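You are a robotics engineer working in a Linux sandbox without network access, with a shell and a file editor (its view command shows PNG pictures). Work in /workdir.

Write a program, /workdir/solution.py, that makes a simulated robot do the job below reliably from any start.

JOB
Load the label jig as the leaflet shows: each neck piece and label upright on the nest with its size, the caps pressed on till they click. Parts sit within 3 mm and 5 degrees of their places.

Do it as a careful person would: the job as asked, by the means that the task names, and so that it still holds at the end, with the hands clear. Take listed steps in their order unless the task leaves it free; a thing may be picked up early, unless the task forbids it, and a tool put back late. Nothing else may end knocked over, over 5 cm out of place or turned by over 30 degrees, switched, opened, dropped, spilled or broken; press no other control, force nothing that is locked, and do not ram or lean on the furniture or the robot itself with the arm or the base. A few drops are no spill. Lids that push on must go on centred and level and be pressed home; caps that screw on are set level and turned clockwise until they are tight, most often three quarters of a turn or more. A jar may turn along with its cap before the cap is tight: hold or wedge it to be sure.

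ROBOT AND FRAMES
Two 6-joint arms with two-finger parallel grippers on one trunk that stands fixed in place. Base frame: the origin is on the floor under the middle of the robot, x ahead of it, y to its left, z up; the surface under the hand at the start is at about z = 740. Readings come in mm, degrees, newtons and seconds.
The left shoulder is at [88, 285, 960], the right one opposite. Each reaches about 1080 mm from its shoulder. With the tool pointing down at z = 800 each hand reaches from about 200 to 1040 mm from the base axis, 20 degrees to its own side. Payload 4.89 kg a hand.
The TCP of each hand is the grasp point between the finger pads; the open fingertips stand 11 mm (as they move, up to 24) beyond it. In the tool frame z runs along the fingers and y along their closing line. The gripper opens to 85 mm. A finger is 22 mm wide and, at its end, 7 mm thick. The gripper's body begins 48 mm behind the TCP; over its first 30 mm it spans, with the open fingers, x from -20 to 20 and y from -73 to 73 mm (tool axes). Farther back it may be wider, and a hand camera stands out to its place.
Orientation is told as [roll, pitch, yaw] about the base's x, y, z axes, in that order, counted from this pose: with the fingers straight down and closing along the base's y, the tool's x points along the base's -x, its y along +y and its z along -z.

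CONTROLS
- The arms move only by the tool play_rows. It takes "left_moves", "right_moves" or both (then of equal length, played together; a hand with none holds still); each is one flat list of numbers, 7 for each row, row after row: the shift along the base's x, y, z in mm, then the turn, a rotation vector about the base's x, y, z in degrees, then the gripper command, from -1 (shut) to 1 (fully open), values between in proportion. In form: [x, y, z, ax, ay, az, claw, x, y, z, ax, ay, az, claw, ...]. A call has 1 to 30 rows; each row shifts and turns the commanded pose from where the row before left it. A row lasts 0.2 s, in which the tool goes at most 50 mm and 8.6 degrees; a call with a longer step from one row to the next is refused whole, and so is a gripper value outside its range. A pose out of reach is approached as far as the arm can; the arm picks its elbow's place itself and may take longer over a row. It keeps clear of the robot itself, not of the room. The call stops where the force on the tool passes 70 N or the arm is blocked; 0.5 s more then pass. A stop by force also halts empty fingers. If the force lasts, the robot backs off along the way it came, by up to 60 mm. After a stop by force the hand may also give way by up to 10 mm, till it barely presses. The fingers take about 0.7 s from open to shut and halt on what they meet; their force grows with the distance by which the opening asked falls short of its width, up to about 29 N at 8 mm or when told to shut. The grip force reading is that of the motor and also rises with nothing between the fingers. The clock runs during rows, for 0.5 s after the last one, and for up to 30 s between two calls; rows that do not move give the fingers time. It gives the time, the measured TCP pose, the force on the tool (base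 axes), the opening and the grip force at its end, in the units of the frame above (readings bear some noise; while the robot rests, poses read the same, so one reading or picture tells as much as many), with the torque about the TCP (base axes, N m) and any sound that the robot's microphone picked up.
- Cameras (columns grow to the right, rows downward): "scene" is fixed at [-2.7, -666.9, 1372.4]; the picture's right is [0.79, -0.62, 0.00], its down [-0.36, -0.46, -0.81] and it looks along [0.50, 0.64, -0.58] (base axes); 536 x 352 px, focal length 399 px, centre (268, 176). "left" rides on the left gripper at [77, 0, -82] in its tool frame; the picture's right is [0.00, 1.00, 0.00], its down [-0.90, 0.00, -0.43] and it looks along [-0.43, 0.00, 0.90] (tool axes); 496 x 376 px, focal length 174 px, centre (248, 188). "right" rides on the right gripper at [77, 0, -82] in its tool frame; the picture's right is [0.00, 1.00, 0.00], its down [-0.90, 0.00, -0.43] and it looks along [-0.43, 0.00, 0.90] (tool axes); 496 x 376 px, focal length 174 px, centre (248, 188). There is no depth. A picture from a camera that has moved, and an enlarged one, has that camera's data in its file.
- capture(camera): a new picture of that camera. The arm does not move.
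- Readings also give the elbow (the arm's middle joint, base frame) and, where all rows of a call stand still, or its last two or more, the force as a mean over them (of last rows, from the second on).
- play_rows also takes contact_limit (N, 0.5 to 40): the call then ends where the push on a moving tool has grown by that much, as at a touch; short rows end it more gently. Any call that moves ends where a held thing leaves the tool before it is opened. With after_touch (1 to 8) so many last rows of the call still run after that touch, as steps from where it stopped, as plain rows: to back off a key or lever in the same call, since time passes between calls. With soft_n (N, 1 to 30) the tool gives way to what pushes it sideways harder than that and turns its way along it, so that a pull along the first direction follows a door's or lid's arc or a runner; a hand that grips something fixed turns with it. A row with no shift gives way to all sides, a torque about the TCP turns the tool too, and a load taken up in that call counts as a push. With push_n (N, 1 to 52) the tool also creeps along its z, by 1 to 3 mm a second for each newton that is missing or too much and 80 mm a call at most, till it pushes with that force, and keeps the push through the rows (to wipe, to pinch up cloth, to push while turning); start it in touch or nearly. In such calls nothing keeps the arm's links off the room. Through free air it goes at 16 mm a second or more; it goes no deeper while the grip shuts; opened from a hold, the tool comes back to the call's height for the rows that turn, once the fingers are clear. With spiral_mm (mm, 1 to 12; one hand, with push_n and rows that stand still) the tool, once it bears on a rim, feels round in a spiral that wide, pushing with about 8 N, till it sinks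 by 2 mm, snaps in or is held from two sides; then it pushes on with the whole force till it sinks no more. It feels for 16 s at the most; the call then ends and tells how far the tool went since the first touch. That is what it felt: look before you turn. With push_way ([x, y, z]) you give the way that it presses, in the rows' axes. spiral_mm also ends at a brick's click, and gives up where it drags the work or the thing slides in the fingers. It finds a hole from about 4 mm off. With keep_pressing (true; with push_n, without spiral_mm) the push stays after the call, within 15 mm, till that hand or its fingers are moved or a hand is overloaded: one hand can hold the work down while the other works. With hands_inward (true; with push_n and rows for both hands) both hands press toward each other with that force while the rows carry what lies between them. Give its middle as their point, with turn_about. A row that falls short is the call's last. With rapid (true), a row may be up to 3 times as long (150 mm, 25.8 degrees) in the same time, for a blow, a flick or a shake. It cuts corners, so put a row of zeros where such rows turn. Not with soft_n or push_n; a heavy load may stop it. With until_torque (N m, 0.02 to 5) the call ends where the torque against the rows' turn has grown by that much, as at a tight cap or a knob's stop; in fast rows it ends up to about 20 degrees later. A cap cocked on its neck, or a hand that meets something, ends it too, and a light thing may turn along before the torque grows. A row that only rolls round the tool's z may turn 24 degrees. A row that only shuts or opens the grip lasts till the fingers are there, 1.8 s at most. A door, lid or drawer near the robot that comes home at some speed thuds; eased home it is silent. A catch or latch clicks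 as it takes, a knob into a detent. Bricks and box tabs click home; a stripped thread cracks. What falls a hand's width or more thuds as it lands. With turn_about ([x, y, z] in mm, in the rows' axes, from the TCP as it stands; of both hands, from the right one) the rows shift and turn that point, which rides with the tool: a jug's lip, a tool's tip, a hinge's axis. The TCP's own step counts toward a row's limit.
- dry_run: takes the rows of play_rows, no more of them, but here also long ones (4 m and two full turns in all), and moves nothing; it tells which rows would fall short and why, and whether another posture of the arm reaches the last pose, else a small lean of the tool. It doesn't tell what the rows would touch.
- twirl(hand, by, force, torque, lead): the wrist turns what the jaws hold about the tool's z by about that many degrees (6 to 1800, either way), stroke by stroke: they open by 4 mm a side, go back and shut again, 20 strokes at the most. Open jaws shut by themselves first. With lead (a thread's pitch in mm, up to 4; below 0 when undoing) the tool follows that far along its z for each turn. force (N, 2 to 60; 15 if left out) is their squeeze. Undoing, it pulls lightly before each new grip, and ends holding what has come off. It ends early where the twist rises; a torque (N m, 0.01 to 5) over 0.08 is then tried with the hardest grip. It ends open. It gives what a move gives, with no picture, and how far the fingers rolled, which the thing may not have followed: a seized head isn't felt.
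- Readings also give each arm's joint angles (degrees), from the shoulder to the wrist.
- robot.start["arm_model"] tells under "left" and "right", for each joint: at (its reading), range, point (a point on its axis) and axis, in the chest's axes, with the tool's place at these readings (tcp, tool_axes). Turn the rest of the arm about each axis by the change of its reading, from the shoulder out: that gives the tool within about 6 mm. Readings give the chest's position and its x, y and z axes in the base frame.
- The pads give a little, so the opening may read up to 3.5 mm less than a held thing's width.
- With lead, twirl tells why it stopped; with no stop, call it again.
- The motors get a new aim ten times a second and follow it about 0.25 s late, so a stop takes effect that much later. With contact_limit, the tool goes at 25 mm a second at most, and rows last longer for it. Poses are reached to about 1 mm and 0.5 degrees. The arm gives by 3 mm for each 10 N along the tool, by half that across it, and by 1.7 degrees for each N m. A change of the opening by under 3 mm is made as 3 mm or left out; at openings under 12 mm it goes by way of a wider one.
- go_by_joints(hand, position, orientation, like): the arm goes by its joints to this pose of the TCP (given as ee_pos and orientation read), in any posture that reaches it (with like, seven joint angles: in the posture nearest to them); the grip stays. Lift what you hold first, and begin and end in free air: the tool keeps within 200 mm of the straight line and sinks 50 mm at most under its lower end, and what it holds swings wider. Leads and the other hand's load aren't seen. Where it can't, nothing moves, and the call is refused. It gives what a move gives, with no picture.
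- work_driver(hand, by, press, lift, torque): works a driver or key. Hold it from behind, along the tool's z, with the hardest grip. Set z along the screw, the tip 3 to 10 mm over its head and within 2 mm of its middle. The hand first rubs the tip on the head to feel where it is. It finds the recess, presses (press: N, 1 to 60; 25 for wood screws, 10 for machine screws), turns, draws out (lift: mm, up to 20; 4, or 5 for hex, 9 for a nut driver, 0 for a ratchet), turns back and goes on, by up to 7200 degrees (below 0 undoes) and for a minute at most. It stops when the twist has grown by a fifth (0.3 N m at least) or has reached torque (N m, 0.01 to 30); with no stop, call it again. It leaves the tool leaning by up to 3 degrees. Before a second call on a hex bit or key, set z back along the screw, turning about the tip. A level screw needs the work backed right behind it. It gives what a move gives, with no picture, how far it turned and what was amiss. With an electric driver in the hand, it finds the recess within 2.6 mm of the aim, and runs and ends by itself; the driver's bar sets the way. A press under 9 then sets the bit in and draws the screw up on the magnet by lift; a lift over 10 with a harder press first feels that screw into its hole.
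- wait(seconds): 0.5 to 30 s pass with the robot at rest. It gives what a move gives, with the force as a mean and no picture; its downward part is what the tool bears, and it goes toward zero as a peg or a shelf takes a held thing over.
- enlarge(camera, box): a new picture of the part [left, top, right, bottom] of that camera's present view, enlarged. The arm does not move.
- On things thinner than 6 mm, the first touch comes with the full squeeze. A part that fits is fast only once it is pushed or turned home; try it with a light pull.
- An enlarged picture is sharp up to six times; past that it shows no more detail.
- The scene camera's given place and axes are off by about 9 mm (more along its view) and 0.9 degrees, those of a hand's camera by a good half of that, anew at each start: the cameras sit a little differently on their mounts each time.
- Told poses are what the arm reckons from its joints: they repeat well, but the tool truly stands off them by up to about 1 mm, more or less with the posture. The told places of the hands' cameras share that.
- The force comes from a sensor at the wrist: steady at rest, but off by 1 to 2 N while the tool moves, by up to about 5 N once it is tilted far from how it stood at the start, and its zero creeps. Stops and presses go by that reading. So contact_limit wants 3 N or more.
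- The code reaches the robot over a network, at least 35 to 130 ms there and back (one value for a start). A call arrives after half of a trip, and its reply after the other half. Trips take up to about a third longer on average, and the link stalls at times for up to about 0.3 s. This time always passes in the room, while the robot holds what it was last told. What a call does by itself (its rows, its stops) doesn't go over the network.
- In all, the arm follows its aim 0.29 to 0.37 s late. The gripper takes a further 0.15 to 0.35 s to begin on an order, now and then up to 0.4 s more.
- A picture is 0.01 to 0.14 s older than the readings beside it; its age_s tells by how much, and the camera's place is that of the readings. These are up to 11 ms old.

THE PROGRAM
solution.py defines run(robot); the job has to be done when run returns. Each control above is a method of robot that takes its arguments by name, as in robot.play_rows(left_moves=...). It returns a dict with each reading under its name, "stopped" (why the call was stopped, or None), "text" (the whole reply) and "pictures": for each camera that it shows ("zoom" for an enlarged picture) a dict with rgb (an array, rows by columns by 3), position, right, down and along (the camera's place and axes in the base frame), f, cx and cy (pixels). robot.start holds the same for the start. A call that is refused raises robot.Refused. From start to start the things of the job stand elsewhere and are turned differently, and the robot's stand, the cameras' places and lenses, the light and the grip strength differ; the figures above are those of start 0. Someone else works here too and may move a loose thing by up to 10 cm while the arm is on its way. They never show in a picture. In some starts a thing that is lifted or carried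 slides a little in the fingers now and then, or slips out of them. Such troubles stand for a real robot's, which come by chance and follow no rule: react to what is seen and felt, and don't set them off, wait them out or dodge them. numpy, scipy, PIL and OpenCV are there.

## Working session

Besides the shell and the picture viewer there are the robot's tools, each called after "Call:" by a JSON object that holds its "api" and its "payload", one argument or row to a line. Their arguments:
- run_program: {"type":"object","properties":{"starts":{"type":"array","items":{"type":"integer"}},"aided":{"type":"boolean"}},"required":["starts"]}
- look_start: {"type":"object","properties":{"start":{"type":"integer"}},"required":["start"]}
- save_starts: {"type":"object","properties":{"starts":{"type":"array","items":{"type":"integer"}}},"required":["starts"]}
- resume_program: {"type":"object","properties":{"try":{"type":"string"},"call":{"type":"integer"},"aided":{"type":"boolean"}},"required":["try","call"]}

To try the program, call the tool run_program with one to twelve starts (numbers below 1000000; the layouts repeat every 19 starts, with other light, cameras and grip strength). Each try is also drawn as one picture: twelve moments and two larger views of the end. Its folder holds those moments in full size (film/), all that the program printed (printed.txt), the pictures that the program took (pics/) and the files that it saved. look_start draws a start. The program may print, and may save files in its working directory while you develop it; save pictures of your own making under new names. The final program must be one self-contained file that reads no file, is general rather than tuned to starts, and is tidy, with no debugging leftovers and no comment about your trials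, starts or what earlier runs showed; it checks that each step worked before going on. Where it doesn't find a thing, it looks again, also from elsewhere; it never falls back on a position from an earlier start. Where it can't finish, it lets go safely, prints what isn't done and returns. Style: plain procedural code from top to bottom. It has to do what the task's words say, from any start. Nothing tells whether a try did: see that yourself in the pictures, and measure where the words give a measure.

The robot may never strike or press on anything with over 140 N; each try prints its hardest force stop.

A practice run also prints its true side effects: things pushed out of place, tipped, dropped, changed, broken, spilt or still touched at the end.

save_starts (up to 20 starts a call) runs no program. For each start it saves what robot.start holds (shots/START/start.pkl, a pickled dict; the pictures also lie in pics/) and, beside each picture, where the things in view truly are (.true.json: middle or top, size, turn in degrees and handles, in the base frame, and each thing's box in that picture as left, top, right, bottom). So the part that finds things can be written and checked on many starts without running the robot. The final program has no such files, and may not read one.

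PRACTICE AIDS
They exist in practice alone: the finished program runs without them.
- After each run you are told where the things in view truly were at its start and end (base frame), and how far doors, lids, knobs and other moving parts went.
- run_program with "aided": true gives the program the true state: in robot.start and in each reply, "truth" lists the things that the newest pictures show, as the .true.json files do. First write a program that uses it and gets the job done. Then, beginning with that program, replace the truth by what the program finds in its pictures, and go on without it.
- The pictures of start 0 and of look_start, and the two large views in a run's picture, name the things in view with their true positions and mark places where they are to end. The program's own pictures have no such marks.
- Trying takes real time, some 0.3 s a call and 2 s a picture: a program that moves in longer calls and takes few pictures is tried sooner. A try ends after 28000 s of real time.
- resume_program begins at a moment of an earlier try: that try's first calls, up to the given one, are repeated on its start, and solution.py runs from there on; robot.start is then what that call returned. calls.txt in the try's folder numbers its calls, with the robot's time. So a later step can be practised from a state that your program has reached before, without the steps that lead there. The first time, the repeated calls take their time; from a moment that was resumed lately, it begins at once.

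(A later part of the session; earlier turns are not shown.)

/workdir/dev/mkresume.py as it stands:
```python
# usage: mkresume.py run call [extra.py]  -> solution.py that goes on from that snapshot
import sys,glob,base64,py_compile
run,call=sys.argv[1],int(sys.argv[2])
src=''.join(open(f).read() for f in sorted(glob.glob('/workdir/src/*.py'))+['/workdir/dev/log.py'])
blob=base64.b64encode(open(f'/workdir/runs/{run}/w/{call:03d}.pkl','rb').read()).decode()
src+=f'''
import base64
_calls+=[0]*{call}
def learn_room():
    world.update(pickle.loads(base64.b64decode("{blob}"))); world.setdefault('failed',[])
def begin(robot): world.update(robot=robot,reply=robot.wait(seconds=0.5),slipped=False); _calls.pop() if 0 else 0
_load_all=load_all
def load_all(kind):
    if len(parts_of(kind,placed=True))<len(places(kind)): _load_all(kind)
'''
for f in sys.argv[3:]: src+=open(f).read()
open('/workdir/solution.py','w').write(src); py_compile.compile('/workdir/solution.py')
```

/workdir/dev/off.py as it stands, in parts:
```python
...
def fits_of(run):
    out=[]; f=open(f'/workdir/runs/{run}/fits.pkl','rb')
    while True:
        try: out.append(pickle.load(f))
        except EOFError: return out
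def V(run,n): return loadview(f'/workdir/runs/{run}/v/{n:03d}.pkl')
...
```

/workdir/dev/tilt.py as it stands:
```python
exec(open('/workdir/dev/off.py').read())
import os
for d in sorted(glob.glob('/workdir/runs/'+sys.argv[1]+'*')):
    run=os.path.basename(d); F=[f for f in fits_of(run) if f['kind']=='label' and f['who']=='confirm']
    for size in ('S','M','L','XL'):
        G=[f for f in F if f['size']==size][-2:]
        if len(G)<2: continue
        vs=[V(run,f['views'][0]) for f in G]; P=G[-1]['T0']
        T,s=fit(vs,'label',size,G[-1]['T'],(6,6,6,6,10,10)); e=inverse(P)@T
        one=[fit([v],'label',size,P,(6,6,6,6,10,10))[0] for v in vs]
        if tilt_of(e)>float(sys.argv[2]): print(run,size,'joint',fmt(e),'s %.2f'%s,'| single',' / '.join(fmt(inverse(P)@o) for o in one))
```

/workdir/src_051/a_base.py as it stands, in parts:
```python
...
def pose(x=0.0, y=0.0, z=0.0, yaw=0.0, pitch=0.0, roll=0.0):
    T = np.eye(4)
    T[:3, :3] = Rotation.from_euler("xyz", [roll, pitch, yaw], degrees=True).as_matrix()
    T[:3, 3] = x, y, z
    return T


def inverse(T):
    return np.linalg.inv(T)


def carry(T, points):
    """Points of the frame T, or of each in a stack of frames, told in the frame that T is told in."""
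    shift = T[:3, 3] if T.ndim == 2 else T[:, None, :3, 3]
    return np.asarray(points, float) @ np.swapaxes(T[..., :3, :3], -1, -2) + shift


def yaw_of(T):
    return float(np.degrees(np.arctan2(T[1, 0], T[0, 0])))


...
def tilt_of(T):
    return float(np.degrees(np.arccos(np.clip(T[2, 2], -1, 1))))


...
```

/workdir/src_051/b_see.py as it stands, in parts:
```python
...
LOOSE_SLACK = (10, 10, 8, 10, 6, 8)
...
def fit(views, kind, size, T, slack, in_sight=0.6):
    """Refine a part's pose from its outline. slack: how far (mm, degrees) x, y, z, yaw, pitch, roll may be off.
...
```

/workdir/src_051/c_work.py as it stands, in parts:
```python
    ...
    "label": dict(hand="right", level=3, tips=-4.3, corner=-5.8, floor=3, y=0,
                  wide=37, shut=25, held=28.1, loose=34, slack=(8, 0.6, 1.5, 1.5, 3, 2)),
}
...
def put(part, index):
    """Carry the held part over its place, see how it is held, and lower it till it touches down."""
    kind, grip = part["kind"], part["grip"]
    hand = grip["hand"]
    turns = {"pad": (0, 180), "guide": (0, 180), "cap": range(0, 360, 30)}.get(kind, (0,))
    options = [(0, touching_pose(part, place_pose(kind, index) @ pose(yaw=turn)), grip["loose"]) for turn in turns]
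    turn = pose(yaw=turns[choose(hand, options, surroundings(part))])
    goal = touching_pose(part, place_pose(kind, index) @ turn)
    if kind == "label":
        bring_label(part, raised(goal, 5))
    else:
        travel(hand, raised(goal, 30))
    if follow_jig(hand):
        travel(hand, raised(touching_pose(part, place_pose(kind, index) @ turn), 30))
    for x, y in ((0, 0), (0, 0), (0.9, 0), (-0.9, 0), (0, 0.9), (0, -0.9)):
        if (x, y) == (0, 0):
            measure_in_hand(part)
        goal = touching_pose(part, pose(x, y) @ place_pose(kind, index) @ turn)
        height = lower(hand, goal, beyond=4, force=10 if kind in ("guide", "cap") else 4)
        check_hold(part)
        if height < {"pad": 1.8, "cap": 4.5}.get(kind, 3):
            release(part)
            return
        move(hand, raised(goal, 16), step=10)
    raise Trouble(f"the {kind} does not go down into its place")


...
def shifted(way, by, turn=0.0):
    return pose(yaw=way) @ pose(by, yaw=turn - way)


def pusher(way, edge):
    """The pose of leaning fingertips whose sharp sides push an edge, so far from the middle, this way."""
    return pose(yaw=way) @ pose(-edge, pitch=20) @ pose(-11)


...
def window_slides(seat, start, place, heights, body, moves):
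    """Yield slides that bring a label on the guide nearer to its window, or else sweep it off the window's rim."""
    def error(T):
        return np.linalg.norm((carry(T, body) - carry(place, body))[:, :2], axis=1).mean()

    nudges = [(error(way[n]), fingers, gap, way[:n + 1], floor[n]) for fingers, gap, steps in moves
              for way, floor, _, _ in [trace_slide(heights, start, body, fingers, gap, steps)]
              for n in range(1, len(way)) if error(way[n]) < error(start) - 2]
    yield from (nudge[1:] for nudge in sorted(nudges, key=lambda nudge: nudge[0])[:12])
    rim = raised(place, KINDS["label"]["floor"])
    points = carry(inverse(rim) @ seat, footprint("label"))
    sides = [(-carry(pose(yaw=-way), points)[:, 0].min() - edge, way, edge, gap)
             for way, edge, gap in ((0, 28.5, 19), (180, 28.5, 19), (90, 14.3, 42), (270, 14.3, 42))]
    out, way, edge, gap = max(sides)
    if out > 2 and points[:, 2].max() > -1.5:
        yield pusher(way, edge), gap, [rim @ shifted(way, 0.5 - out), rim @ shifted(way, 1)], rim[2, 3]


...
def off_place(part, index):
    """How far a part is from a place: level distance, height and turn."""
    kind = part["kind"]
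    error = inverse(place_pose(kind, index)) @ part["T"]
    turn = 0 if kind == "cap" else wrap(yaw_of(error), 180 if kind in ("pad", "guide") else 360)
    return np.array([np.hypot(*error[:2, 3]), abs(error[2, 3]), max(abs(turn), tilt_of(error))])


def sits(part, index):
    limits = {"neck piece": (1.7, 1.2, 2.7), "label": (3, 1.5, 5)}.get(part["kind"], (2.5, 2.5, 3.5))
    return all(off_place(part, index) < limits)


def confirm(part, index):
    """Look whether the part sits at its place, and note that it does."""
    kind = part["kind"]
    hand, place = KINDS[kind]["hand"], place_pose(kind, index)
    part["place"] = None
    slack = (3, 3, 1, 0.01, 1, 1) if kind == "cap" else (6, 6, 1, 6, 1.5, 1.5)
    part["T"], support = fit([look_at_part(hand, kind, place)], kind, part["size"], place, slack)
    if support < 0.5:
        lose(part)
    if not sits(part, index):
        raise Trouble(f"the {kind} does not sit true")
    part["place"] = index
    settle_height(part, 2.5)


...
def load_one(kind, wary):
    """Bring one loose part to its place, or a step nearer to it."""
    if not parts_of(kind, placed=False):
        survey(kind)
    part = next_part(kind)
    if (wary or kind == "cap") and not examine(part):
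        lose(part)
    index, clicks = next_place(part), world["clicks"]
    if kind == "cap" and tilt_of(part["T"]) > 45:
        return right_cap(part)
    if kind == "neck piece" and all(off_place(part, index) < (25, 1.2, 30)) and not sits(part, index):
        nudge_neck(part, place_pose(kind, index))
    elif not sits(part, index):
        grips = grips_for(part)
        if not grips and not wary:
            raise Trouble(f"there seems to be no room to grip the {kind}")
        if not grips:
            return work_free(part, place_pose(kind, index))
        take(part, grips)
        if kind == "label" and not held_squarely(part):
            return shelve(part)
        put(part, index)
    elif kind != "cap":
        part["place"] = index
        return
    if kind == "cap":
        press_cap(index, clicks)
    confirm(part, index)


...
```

```bash
cd /workdir && cat > dev/t18.py <<'EOF'
exec(open('/workdir/dev/off.py').read())
import os,re
cases=[]
for d in sorted(glob.glob('/workdir/runs/052*')+glob.glob('/workdir/runs/038*')):
    run=os.path.basename(d)
    for f in fits_of(run):
        if f['kind']=='label' and f['who']=='confirm' and f['support']>.6:
            v=V(run,f['views'][0]); cases.append((run,f,v,(run,f['size']) in (('052_start64','M'),('052_start67','L'))))
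for slack in ((6,6,6,6,10,10),(6,6,2,6,10,10),(6,6,1,6,10,10),(6,6,1,6,5,5),LOOSE_SLACK):
    R=[]
    for run,f,v,bad in cases:
        T,s=fit([v],'label',f['size'],f['T0'],slack); e=inverse(f['T0'])@T
        R.append((bad,np.hypot(*e[:2,3]),abs(e[2,3]),abs(yaw_of(e)),tilt_of(e),s))
    R=np.array(R); g=R[R[:,0]==0]
    print(slack,len(g),'good p50',np.round(np.median(g,0),2)[1:],'max',np.round(g.max(0),2)[1:],'bad',np.round(R[R[:,0]==1][:,1:],1).tolist())
EOF
python3 dev/t18.py
```

```text
(6, 6, 6, 6, 10, 10) 182 good p50 [0.63 0.17 0.46 0.27 1.  ] max [1.43 0.64 2.15 0.96 1.  ] bad [[1.2, 1.2, 1.8, 6.0, 1.0], [1.2, 1.8, 1.7, 5.4, 1.0], [0.8, 1.1, 1.2, 6.1, 1.0], [0.9, 1.3, 1.2, 6.3, 1.0]]
(6, 6, 2, 6, 10, 10) 182 good p50 [0.62 0.11 0.46 0.3  1.  ] max [1.44 0.57 2.15 0.94 1.  ] bad [[1.2, 1.1, 1.8, 5.9, 1.0], [1.4, 1.1, 1.6, 6.5, 1.0], [0.8, 0.9, 1.2, 5.8, 1.0], [0.9, 0.7, 1.3, 5.9, 1.0]]
(6, 6, 1, 6, 10, 10) 182 good p50 [0.62 0.05 0.46 0.32 1.  ] max [1.45 0.4  2.15 0.94 1.  ] bad [[1.3, 0.8, 1.8, 5.5, 1.0], [1.5, 0.5, 1.5, 7.5, 1.0], [0.9, 0.6, 1.1, 5.4, 1.0], [0.9, 0.2, 1.4, 5.6, 1.0]]
(6, 6, 1, 6, 5, 5) 182 good p50 [0.62 0.06 0.46 0.29 1.  ] max [1.45 0.4  2.15 0.9  1.  ] bad [[1.3, 0.7, 1.8, 4.7, 1.0], [1.5, 0.7, 1.5, 6.3, 1.0], [0.9, 0.4, 1.1, 4.6, 1.0], [0.9, 0.2, 1.4, 5.1, 1.0]]
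(10, 10, 8, 10, 6, 8) 182 good p50 [0.64 0.17 0.46 0.26 1.  ] max [1.43 0.66 2.15 0.94 1.  ] bad [[1.2, 1.2, 1.8, 5.8, 1.0], [1.1, 2.0, 1.8, 5.0, 1.0], [0.8, 1.0, 1.2, 5.9, 1.0], [0.9, 1.2, 1.2, 6.2, 1.0]]
```

```bash
cd /workdir && python3 - <<'EOF'
import re
p='src/c_work.py'; s=open(p).read()
def rep(a,b):
    global s
    assert s.count(a)==1,(a,s.count(a)); s=s.replace(a,b)
rep("slack=(8, 0.6, 1.5, 1.5, 3, 2)),","slack=(8, 1.5, 1.5, 0.15, 3, 1.5)),")
rep('''    """How far a part is from a place: level distance, height and turn."""''','''    """How far a part is from a place: level distance, height, turn and tilt."""''')
rep("abs(error[2, 3]), max(abs(turn), tilt_of(error))])","abs(error[2, 3]), abs(turn), tilt_of(error)])")
rep('''{"neck piece": (1.7, 1.2, 2.7), "label": (3, 1.5, 5)}.get(part["kind"], (2.5, 2.5, 3.5))''','''{"neck piece": (1.7, 1.2, 2.7, 2.7), "label": (2.8, 1.5, 4.5, 2)}.get(part["kind"], (2.5, 2.5, 3.5, 3.5))''')
rep("< (25, 1.2, 30))","< (25, 1.2, 30, 30))")
rep('''slack = (3, 3, 1, 0.01, 1, 1) if kind == "cap" else (6, 6, 1, 6, 1.5, 1.5)''','''slack = {"cap": (3, 3, 1, 0.01, 1, 1), "label": LOOSE_SLACK}.get(kind, (6, 6, 1, 6, 1.5, 1.5))''')
rep('''    sides = [(-carry(pose(yaw=-way), points)[:, 0].min() - edge, way, edge, gap)
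             for way, edge, gap in ((0, 28.5, 19), (180, 28.5, 19), (90, 14.3, 42), (270, 14.3, 42))]
    out, way, edge, gap = max(sides)
    if out > 2 and points[:, 2].max() > -1.5:
        yield pusher(way, edge), gap, [rim @ shifted(way, 0.5 - out), rim @ shifted(way, 1)], rim[2, 3]
''','''    sides = [(-carry(pose(yaw=-way), points)[:, 0].min() - wall, way, wall, gap)
             for way, wall, gap in ((0, 30.6, 19), (180, 30.6, 19), (90, 15.7, 42), (270, 15.7, 42))]
    out, way, wall, gap = max(sides)
    if out > -1 and points[:, 2].max() > -1.5:
        yield pusher(way, wall), gap, [rim @ shifted(way, 0.5 - out), rim @ shifted(way, 2.4)], rim[2, 3]
''')
rep("((0, 0), (0, 0), (0.9, 0), (-0.9, 0), (0, 0.9), (0, -0.9)):","((0, 0), (0, 0), (0.9, 0), (-0.9, 0), (0, 0.9), (0, -0.9), (0, 1.8), (0, -1.8)):")
open(p,'w').write(s)
EOF
awk 'length>120' src/*.py
cat > dev/t_rim.py <<'EOF'

_off=list(OFFS)
_put=put
def put(part,index):
    global place_pose
    if part['kind']!='label' or not _off: return _put(part,index)
    o=_off.pop(0); pp=place_pose
    place_pose=lambda k,i: pp(k,i)@pose(*o)
    try: return _put(part,index)
    finally: place_pose=pp
EOF
echo "OFFS=[(0,2.0),(0,-1.4,0,-2),(3,0),(-3,0.5)]" > /tmp/o.py
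python3 dev/mkresume.py 052_start64 613
```

```text
(no output)
```

Call:
{"api": "resume_program", "payload": {
  "try": "052_start64",
  "call": 613
}}

```text
start 64: the program ran to its end; ended at 630 s after 73 calls; force stops 0; side effects: none; picture: runs/053_start64/film.png
truly, at the start (base frame, mm): label jig plate middle [545.0, -100.0, 757.0], turned -90.0 degrees; silicone pad middle [468.0, 264.0, 752.0], turned -90.0 degrees; small neck piece middle [635.0, 127.0, 756.0], turned -90.0 degrees; small neck label middle [485.0, -297.0, 755.0], turned -90.0 degrees; silicone pad middle [468.0, 126.0, 752.0], turned -90.0 degrees; medium neck piece middle [552.0, 127.0, 756.0], turned -90.0 degrees; medium neck label middle [625.0, -297.0, 755.0], turned -90.0 degrees; silicone pad middle [358.0, 284.0, 752.0], turned 30.0 degrees; large neck piece middle [635.0, 263.0, 756.0], turned -90.0 degrees; large neck label middle [415.0, -297.0, 755.0], turned -90.0 degrees; silicone pad middle [382.0, 126.0, 752.0], turned -90.0 degrees; extra large neck piece middle [552.0, 263.0, 756.0], turned -90.0 degrees; extra large neck label middle [555.0, -297.0, 755.0], turned -90.0 degrees; window guide middle [510.0, -425.0, 765.0], turned 0.0 degrees; window guide middle [510.0, -500.0, 765.0], turned 0.0 degrees; clamp cap middle [685.0, -397.0, 748.0], turned -8.0 degrees
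truly, at the end (base frame, mm): label jig plate middle [545.0, -100.0, 757.0], turned -90.0 degrees; silicone pad middle [597.0, -40.0, 756.0], turned -90.0 degrees; small neck piece middle [597.0, -40.0, 761.0], turned -90.0 degrees; small neck label middle [596.0, -40.0, 762.0], turned -89.0 degrees; silicone pad middle [597.0, -160.0, 756.0], turned -90.0 degrees; medium neck piece middle [597.0, -160.0, 761.0], turned -90.0 degrees; medium neck label middle [597.0, -161.0, 762.0], turned -89.0 degrees; silicone pad middle [507.0, -40.0, 756.0], turned 90.0 degrees; large neck piece middle [507.0, -40.0, 761.0], turned -90.0 degrees; large neck label middle [506.0, -40.0, 762.0], turned -91.0 degrees; silicone pad middle [507.0, -160.0, 756.0], turned -90.0 degrees; extra large neck piece middle [506.0, -160.0, 761.0], turned -90.0 degrees; extra large neck label middle [507.0, -160.0, 762.0], turned -89.0 degrees; window guide middle [596.0, -100.0, 772.0], turned 90.0 degrees; window guide middle [506.0, -100.0, 772.0], turned 90.0 degrees; clamp cap middle [506.0, -224.0, 773.0], turned -7.0 degrees
Trying again: the label does not sit true.
The jig is loaded.
```

```bash
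cd /workdir; cut -c1-220 runs/053_start64/log.txt | tail -32; python3 dev/tilt.py 053 1.5; cat /tmp/o.py
```

```text
 582.4    gap 25.0 28.0 17.6
 583.5 put ('label', 'L') 2 call 623
 583.5 bring_label ('label', 'L') call 624
 588.9    fit measure_in_hand [3] label L | -36.9 60.0 22.4 -89.8 0.3 -0.3 | d -0.1 1.6 0.1 -0.0 0.2 -0.0 | s 0.85
 590.7    lower -40.2 60.3 36.5 -90.2 0.0 0.3 -> -0.3 err 0.3 -0.3 -0.3 -0.3 -0.0 0.1 [-0.6, 0.2, 1.4] [-0.06, -0.07, 0.05] stopped in row 6 (right hand):
 592.4    gap 31.200000000000003 30.7 0.1
 594.0    gap 34.0 33.9 0.1
 595.3 confirm ('label', 'L') 2 call 632
 595.3    fit confirm [4] label L | -38.8 59.7 9.5 -90.6 -0.1 0.6 | d 0.3 0.2 -0.0 -0.6 -0.1 0.6 | s 1.00
 598.7 confirm ('label', 'S') 0 call 637
 598.7    fit confirm [6] label S | 51.4 59.8 9.8 -89.3 0.2 -0.4 | d 0.2 0.4 0.3 0.7 0.2 -0.4 | s 1.00
 598.7 confirm ('label', 'XL') 3 call 638
 598.7    fit confirm [7] label XL | -38.2 -60.1 9.3 -89.2 0.1 -0.1 | d 0.1 0.8 -0.2 0.8 0.1 -0.1 | s 1.00
 598.7 confirm ('label', 'L') 2 call 639
 598.7    fit confirm [8] label L | -39.1 59.8 9.7 -90.6 -0.0 0.0 | d 0.2 -0.1 0.2 -0.6 -0.0 0.0 | s 1.00
 598.7 confirm ('label', 'M') 1 call 640
 598.7    fit confirm [9] label M | 52.1 -60.3 11.3 -88.2 -0.3 5.2 | d 0.3 1.1 1.8 1.8 -0.3 5.2 | s 1.00
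 598.7 TROUBLE confirm the label does not sit true
 598.7 let_go right call 641
 600.1 locate_tray right call 642
 602.5    fit locate_tray [10] tray None | -35.1 -295.1 -4.0 0.0 0.0 0.0 | d 3.0 -0.0 0.0 0.0 0.0 0.0 | s 0.79
 605.2 == load_one label call 650
 605.2 examine ('label', 'M') call 650
 610.8    best [12, 13, 14] label M | 52.0 -60.5 11.2 -88.2 -0.1 6.2 | d 0.2 -0.1 -0.0 0.0 0.2 1.0 | s 1.00
 610.8 work_free ('label', 'M') call 662
 610.8 slide ('label', 'M') 42 call 662 fingers 0.0 26.0 3.8 -90.0 20.0 0.0 | 50.6 -60.0 12.5 -90.0 -0.0 0.0 -> 48.6 -60.0 12.5 -90.0 -0.0 0.0 floor 12.8
 614.7    gap 42 42.4 0.1
 617.1    lower 71.4 -60.0 37.3 -0.0 -20.0 0.0 -> -0.2 err 0.0 -0.1 -0.2 0.2 -0.0 0.2 [-0.9, -0.1, 0.3] [-0.04, -0.15, 0.05] stopped in row 9 (right hand):
 620.7 == load_one label call 670
 620.7 examine ('label', 'M') call 670
 625.9    best [15, 16, 17] label M | 51.9 -60.4 9.7 -88.8 0.0 -0.2 | d 0.4 3.3 -2.8 1.2 0.0 -0.2 | s 1.00
 630.0 end {'right': (array([-5.5,  0.7,  1.9,  0.2,  0.3,  0.4]), '546.5 -100.3 752.3 0.1 -0.0 0.0'), 'left': (array([ 0.9,  3.3,  3.3, -0.5,  0.2, -0.1]), '544.9 -100.2 752.1 -0.0 0.0 0.0')}
OFFS=[(0,2.0),(0,-1.4,0,-2),(3,0),(-3,0.5)]
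```

```bash
cd /workdir && python3 dev/mkresume.py 052_start64 562 /tmp/o.py dev/t_rim.py && tail -15 solution.py
```

```text
def begin(robot): world.update(robot=robot,reply=robot.wait(seconds=0.5),slipped=False); _calls.pop() if 0 else 0
_load_all=load_all
def load_all(kind):
    if len(parts_of(kind,placed=True))<len(places(kind)): _load_all(kind)
OFFS=[(0,2.0),(0,-1.4,0,-2),(3,0),(-3,0.5)]

_off=list(OFFS)
_put=put
def put(part,index):
    global place_pose
    if part['kind']!='label' or not _off: return _put(part,index)
    o=_off.pop(0); pp=place_pose
    place_pose=lambda k,i: pp(k,i)@pose(*o)
    try: return _put(part,index)
    finally: place_pose=pp
```

Call:
{"api": "resume_program", "payload": {
  "try": "052_start64",
  "call": 562
}}

```text
start 64: the program ran to its end; ended at 678 s after 189 calls; force stops 0; side effects: none; picture: runs/054_start64/film.png
truly, at the start (base frame, mm): label jig plate middle [545.0, -100.0, 757.0], turned -90.0 degrees; silicone pad middle [468.0, 264.0, 752.0], turned -90.0 degrees; small neck piece middle [635.0, 127.0, 756.0], turned -90.0 degrees; small neck label middle [485.0, -297.0, 755.0], turned -90.0 degrees; silicone pad middle [468.0, 126.0, 752.0], turned -90.0 degrees; medium neck piece middle [552.0, 127.0, 756.0], turned -90.0 degrees; medium neck label middle [625.0, -297.0, 755.0], turned -90.0 degrees; silicone pad middle [358.0, 284.0, 752.0], turned 30.0 degrees; large neck piece middle [635.0, 263.0, 756.0], turned -90.0 degrees; large neck label middle [415.0, -297.0, 755.0], turned -90.0 degrees; silicone pad middle [382.0, 126.0, 752.0], turned -90.0 degrees; extra large neck piece middle [552.0, 263.0, 756.0], turned -90.0 degrees; extra large neck label middle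 [555.0, -297.0, 755.0], turned -90.0 degrees; window guide middle [510.0, -425.0, 765.0], turned 0.0 degrees; window guide middle [510.0, -500.0, 765.0], turned 0.0 degrees; clamp cap middle [685.0, -397.0, 748.0], turned -8.0 degrees
truly, at the end (base frame, mm): label jig plate middle [545.0, -100.0, 757.0], turned -90.0 degrees; silicone pad middle [597.0, -40.0, 756.0], turned -90.0 degrees; small neck piece middle [597.0, -40.0, 761.0], turned -90.0 degrees; small neck label middle [595.0, -40.0, 762.0], turned -90.0 degrees; silicone pad middle [597.0, -160.0, 756.0], turned -90.0 degrees; medium neck piece middle [597.0, -160.0, 761.0], turned -90.0 degrees; medium neck label middle [596.0, -163.0, 762.0], turned -89.0 degrees; silicone pad middle [507.0, -40.0, 756.0], turned 90.0 degrees; large neck piece middle [507.0, -40.0, 761.0], turned -90.0 degrees; large neck label middle [506.0, -40.0, 762.0], turned -90.0 degrees; silicone pad middle [507.0, -160.0, 756.0], turned -90.0 degrees; extra large neck piece middle [506.0, -160.0, 761.0], turned -90.0 degrees; extra large neck label middle [508.0, -159.0, 762.0], turned -90.0 degrees; window guide middle [596.0, -100.0, 772.0], turned 90.0 degrees; window guide middle [506.0, -101.0, 772.0], turned 90.0 degrees; clamp cap middle [506.0, -224.0, 773.0], turned -7.0 degrees
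Trying again: the label does not sit true.
Trying again: the label does not sit true.
The jig is loaded.
```

```bash
cd /workdir && cut -c1-200 runs/054_start64/log.txt | grep -v "gap \|bring_label\|look_again\|locate_tray"
```

```text
 513.4 == load_one label call 565
 513.4 take ('label', 'XL') call 565
 520.8    lower 10.0 -197.3 22.6 -90.0 -0.0 0.0 -> -0.5 err -0.6 0.0 -0.5 0.0 -0.0 0.2 [-0.5, 0.5, 0.4] [-0.11, -0.08, 0.03] 
 523.5 put ('label', 'XL') 3 call 572
 528.3    fit measure_in_hand [3] label XL | -35.2 -60.2 22.0 -89.9 -0.2 -0.4 | d 0.1 1.3 -0.1 0.0 -0.0 -0.4 | s 0.93
 530.1    lower -38.3 -59.3 36.5 -90.0 0.2 0.1 -> 0.1 err -0.4 0.2 0.1 -0.3 0.2 -0.2 [-0.3, 0.5, 0.7] [-0.07, 0.02, 0.02] stopped in row 6 (right hand):
 534.5 confirm ('label', 'XL') 3 call 581
 534.5    fit confirm [4] label XL | -36.8 -59.4 9.4 -90.3 -0.0 -0.2 | d -0.6 2.2 -0.1 -0.3 -0.0 -0.2 | s 0.99
 534.5 == load_one label call 582
 534.5 take ('label', 'S') call 582
 540.3    lower -60.0 -197.3 22.6 -90.0 -0.0 0.0 -> -0.4 err -0.0 0.6 -0.4 0.2 0.1 0.0 [0.1, 0.8, -0.1] [-0.14, 0.01, 0.04] 
 543.0 put ('label', 'S') 0 call 589
 548.4    fit measure_in_hand [7] label S | 51.7 60.6 22.3 -91.8 0.1 0.2 | d -0.2 1.8 0.5 -0.0 0.3 0.3 | s 0.98
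 550.3    lower 48.4 59.9 36.6 -92.3 0.1 -0.4 -> -0.3 err 0.5 -0.2 -0.3 -0.2 0.1 0.2 [0.4, 0.7, 0.9] [-0.12, 0.04, 0.06] stopped in row 6 (right hand):
 554.7 confirm ('label', 'S') 0 call 598
 554.7    fit confirm [8] label S | 49.5 59.6 10.9 -92.0 -0.6 -6.0 | d 0.4 -1.5 1.4 -2.0 -0.6 -6.0 | s 0.99
 554.7 TROUBLE confirm the label does not sit true
 554.7 let_go right call 599
 561.9 == load_one label call 608
 561.9 examine ('label', 'S') call 608
 566.9    best [11, 12, 13] label S | 49.5 59.6 11.3 -92.0 -0.2 -6.8 | d 0.0 0.0 0.4 0.0 0.3 -0.8 | s 0.99
 566.9 work_free ('label', 'S') call 620
 566.9 slide ('label', 'S') 42 call 620 fingers -0.0 -26.0 3.8 90.0 20.0 0.0 | 50.8 60.0 12.5 -90.0 -0.0 0.0 -> 53.4 60.0 12.5 -90.0 -0.0 0.0 floor 12.8
 573.3    lower 30.1 60.0 37.3 -0.0 20.0 0.0 -> -0.2 err 0.5 -0.2 -0.0 0.0 -0.1 0.2 [0.7, 0.9, 0.7] [-0.14, 0.08, 0.04] stopped in row 9 (right hand):
 576.8 == load_one label call 628
 576.8 examine ('label', 'S') call 628
 582.2    best [14, 15, 16] label S | 50.3 59.7 9.9 -89.8 0.0 -0.4 | d 0.3 -3.1 -2.6 0.2 0.0 -0.4 | s 1.00
 582.2 == load_one label call 640
 582.2 examine ('label', 'M') call 640
 588.7    best [17, 18, 19] label M | 79.9 -197.2 3.0 -90.0 0.0 -0.4 | d -0.1 0.1 0.0 -0.1 -0.3 -0.0 | s 1.00
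 588.7 take ('label', 'M') call 652
 596.1    lower 80.2 -197.4 22.6 -90.0 -0.0 0.0 -> 0.3 err -0.5 0.1 0.3 -0.1 -0.0 0.0 [-0.2, 0.2, 0.1] [-0.06, -0.03, 0.04] 
 598.9 put ('label', 'M') 1 call 659
 603.6    fit measure_in_hand [22] label M | 52.2 -64.2 21.6 -90.3 0.3 0.2 | d 0.2 1.4 0.2 -0.0 -0.1 0.3 | s 0.96
 605.5    lower 49.7 -62.3 36.4 -90.1 0.0 0.1 -> -0.2 err -0.3 0.4 -0.2 0.3 -0.1 -0.1 [0.1, 0.0, 0.5] [-0.03, -0.02, 0.03] stopped in row 6 (right hand):
 609.9 confirm ('label', 'M') 1 call 668
 609.9    fit confirm [23] label M | 51.5 -62.7 9.6 -89.4 -0.1 0.1 | d 2.7 0.5 0.1 0.6 -0.1 0.1 | s 1.00
 609.9 == load_one label call 669
 609.9 examine ('label', 'L') call 669
 616.9    best [24, 25, 26] label L | -130.2 -196.8 3.1 -89.9 0.1 -0.3 | d -0.1 0.1 0.1 0.0 0.1 -0.2 | s 1.00
 616.9 take ('label', 'L') call 681
 624.5    lower -130.0 -196.7 22.6 -90.0 -0.0 0.0 -> -0.8 err -0.8 0.6 -0.8 0.0 0.3 -0.1 [-0.1, 0.3, 0.3] [-0.09, -0.01, 0.04] 
 627.3 put ('label', 'L') 2 call 688
 632.6    fit measure_in_hand [29] label L | -36.0 63.0 22.6 -89.8 -0.3 0.3 | d 0.3 1.9 0.0 0.0 -0.1 0.4 | s 0.85
 634.4    lower -39.8 64.1 36.5 -90.0 0.3 -0.2 -> -0.2 err 0.5 -0.0 -0.2 -0.4 0.0 -0.1 [-0.4, 0.4, 0.3] [-0.06, -0.08, 0.05] stopped in row 5 (right hand):
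 638.8 confirm ('label', 'L') 2 call 697
 638.8    fit confirm [30] label L | -38.6 62.4 11.0 -90.5 2.9 0.2 | d -2.4 0.4 1.5 -0.5 2.9 0.2 | s 1.00
 638.8 TROUBLE confirm the label does not sit true
 638.8 let_go right call 698
 646.0 == load_one label call 707
 646.0 examine ('label', 'L') call 707
 651.0    best [33, 34, 35] label L | -38.6 62.7 11.3 -90.4 3.3 -0.3 | d -0.3 0.0 0.3 0.1 0.4 -0.5 | s 1.00
 651.0 work_free ('label', 'L') call 719
 651.0 slide ('label', 'L') 12 call 719 fingers -38.8 0.0 3.8 0.0 20.0 0.0 | -38.6 62.7 9.4 -90.4 -0.0 0.0 -> -38.6 59.7 9.4 -90.4 -0.0 0.0 floor 12.6
 659.0    lower -38.4 95.6 39.1 89.6 -20.0 0.0 -> 0.4 err 0.3 0.1 0.3 0.0 0.2 -0.2 [0.0, 0.2, 1.0] [-0.08, 0.0, 0.06] stopped in row 8 (right hand):
 662.8 == load_one label call 727
 662.8 examine ('label', 'L') call 727
 670.6    best [36, 37, 38] label L | -38.5 60.5 9.6 -90.2 0.0 0.2 | d -0.8 0.1 0.2 0.2 0.0 0.2 | s 1.00
 673.1 confirm ('label', 'S') 0 call 743
 673.1    fit confirm [40] label S | 50.0 59.7 9.7 -89.7 0.4 -0.4 | d 0.3 -1.0 0.2 0.3 0.4 -0.4 | s 1.00
 673.1 confirm ('label', 'XL') 3 call 744
 673.1    fit confirm [41] label XL | -37.2 -59.5 9.3 -90.3 0.1 -0.1 | d -0.5 1.8 -0.2 -0.3 0.1 -0.1 | s 1.00
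 673.1 confirm ('label', 'L') 2 call 745
 673.1    fit confirm [42] label L | -38.8 60.4 9.6 -90.3 0.1 -0.0 | d -0.4 0.2 0.1 -0.3 0.1 -0.0 | s 1.00
 673.1 confirm ('label', 'M') 1 call 746
 673.1    fit confirm [43] label M | 51.1 -62.6 9.6 -89.5 -0.2 -0.2 | d 2.6 0.1 0.1 0.5 -0.2 -0.2 | s 1.00
 677.8 end {'right': (array([-5.5,  0.7,  1.9,  0.2,  0.3,  0.4]), '546.5 -100.3 752.3 0.1 -0.0 0.0'), 'left': (array([ 0.9,  3.3,  3.3, -0.5,  0.2, -0.1]), '544.9 -100.2 752.1 -0.0 0.0 0.0')}
```

```bash
cd /workdir && sed -i 's/"label": (2.8, 1.5, 4.5, 2)/"label": (3, 1.5, 4.5, 2)/' src/c_work.py
cp -r src src_055 && ./build.sh dev/log.py && cat dev/sum.py dev/story.sh
```

```text
# usage: sum.py run-prefix : short digest of the logs
import sys,glob,re
for d in sorted(glob.glob(f'/workdir/runs/{sys.argv[1]}*')):
    L=open(d+'/log.txt').read().split('\n'); print('##',d.split('/')[-1],L[-2][:7])
    for i,l in enumerate(L):
        f=l.split()
        odd='TROUBLE' in l or 'left the tool' in l or 'jig not' in l or ('play' in l and 'push_n' not in l)
        if 'measure_in_hand' in l and '| d' in l:
            d=list(map(float,l.split('| d')[1].split('|')[0].split())); s=float(f[-1])
            odd|=max(map(abs,d[:3]))>2.2 or max(map(abs,d[3:]))>2.5 or s<.7
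        if 'fit confirm' in l:
            d=list(map(float,l.split('| d')[1].split('|')[0].split())); s=float(f[-1])
            odd|=(d[0]**2+d[1]**2)**.5>1.5 or abs(d[2])>1.5 or max(map(abs,d[3:]))>2.2 or s<.62
        if 'look_again' in l and '| d' in l: odd|=float(f[-1])<.7
        if len(f)>1 and f[1]=='lower': odd|=abs(float(l.split('->')[1].split()[0]))>2.1
        if "push_n': 40" in l or "push_n': 51" in l: odd=True
        if odd: print(l[:165])
# usage: story.sh run : the recovery's story
grep -h "DROP\|TROUBLE\|left the tool\| slide \|take (\|fit confirm\|best \[.*,.*\]\|lower\| gap 2[0-9]\.\|gap [456].\.[0-9]* .* [1-9][0-9]\.\|measure_in" runs/$1*/log.txt | grep -v "TROUBLE put\|TROUBLE bring" | sed 's/err .*//; s/| d [^|]*|/|/' | cut -c1-170
```

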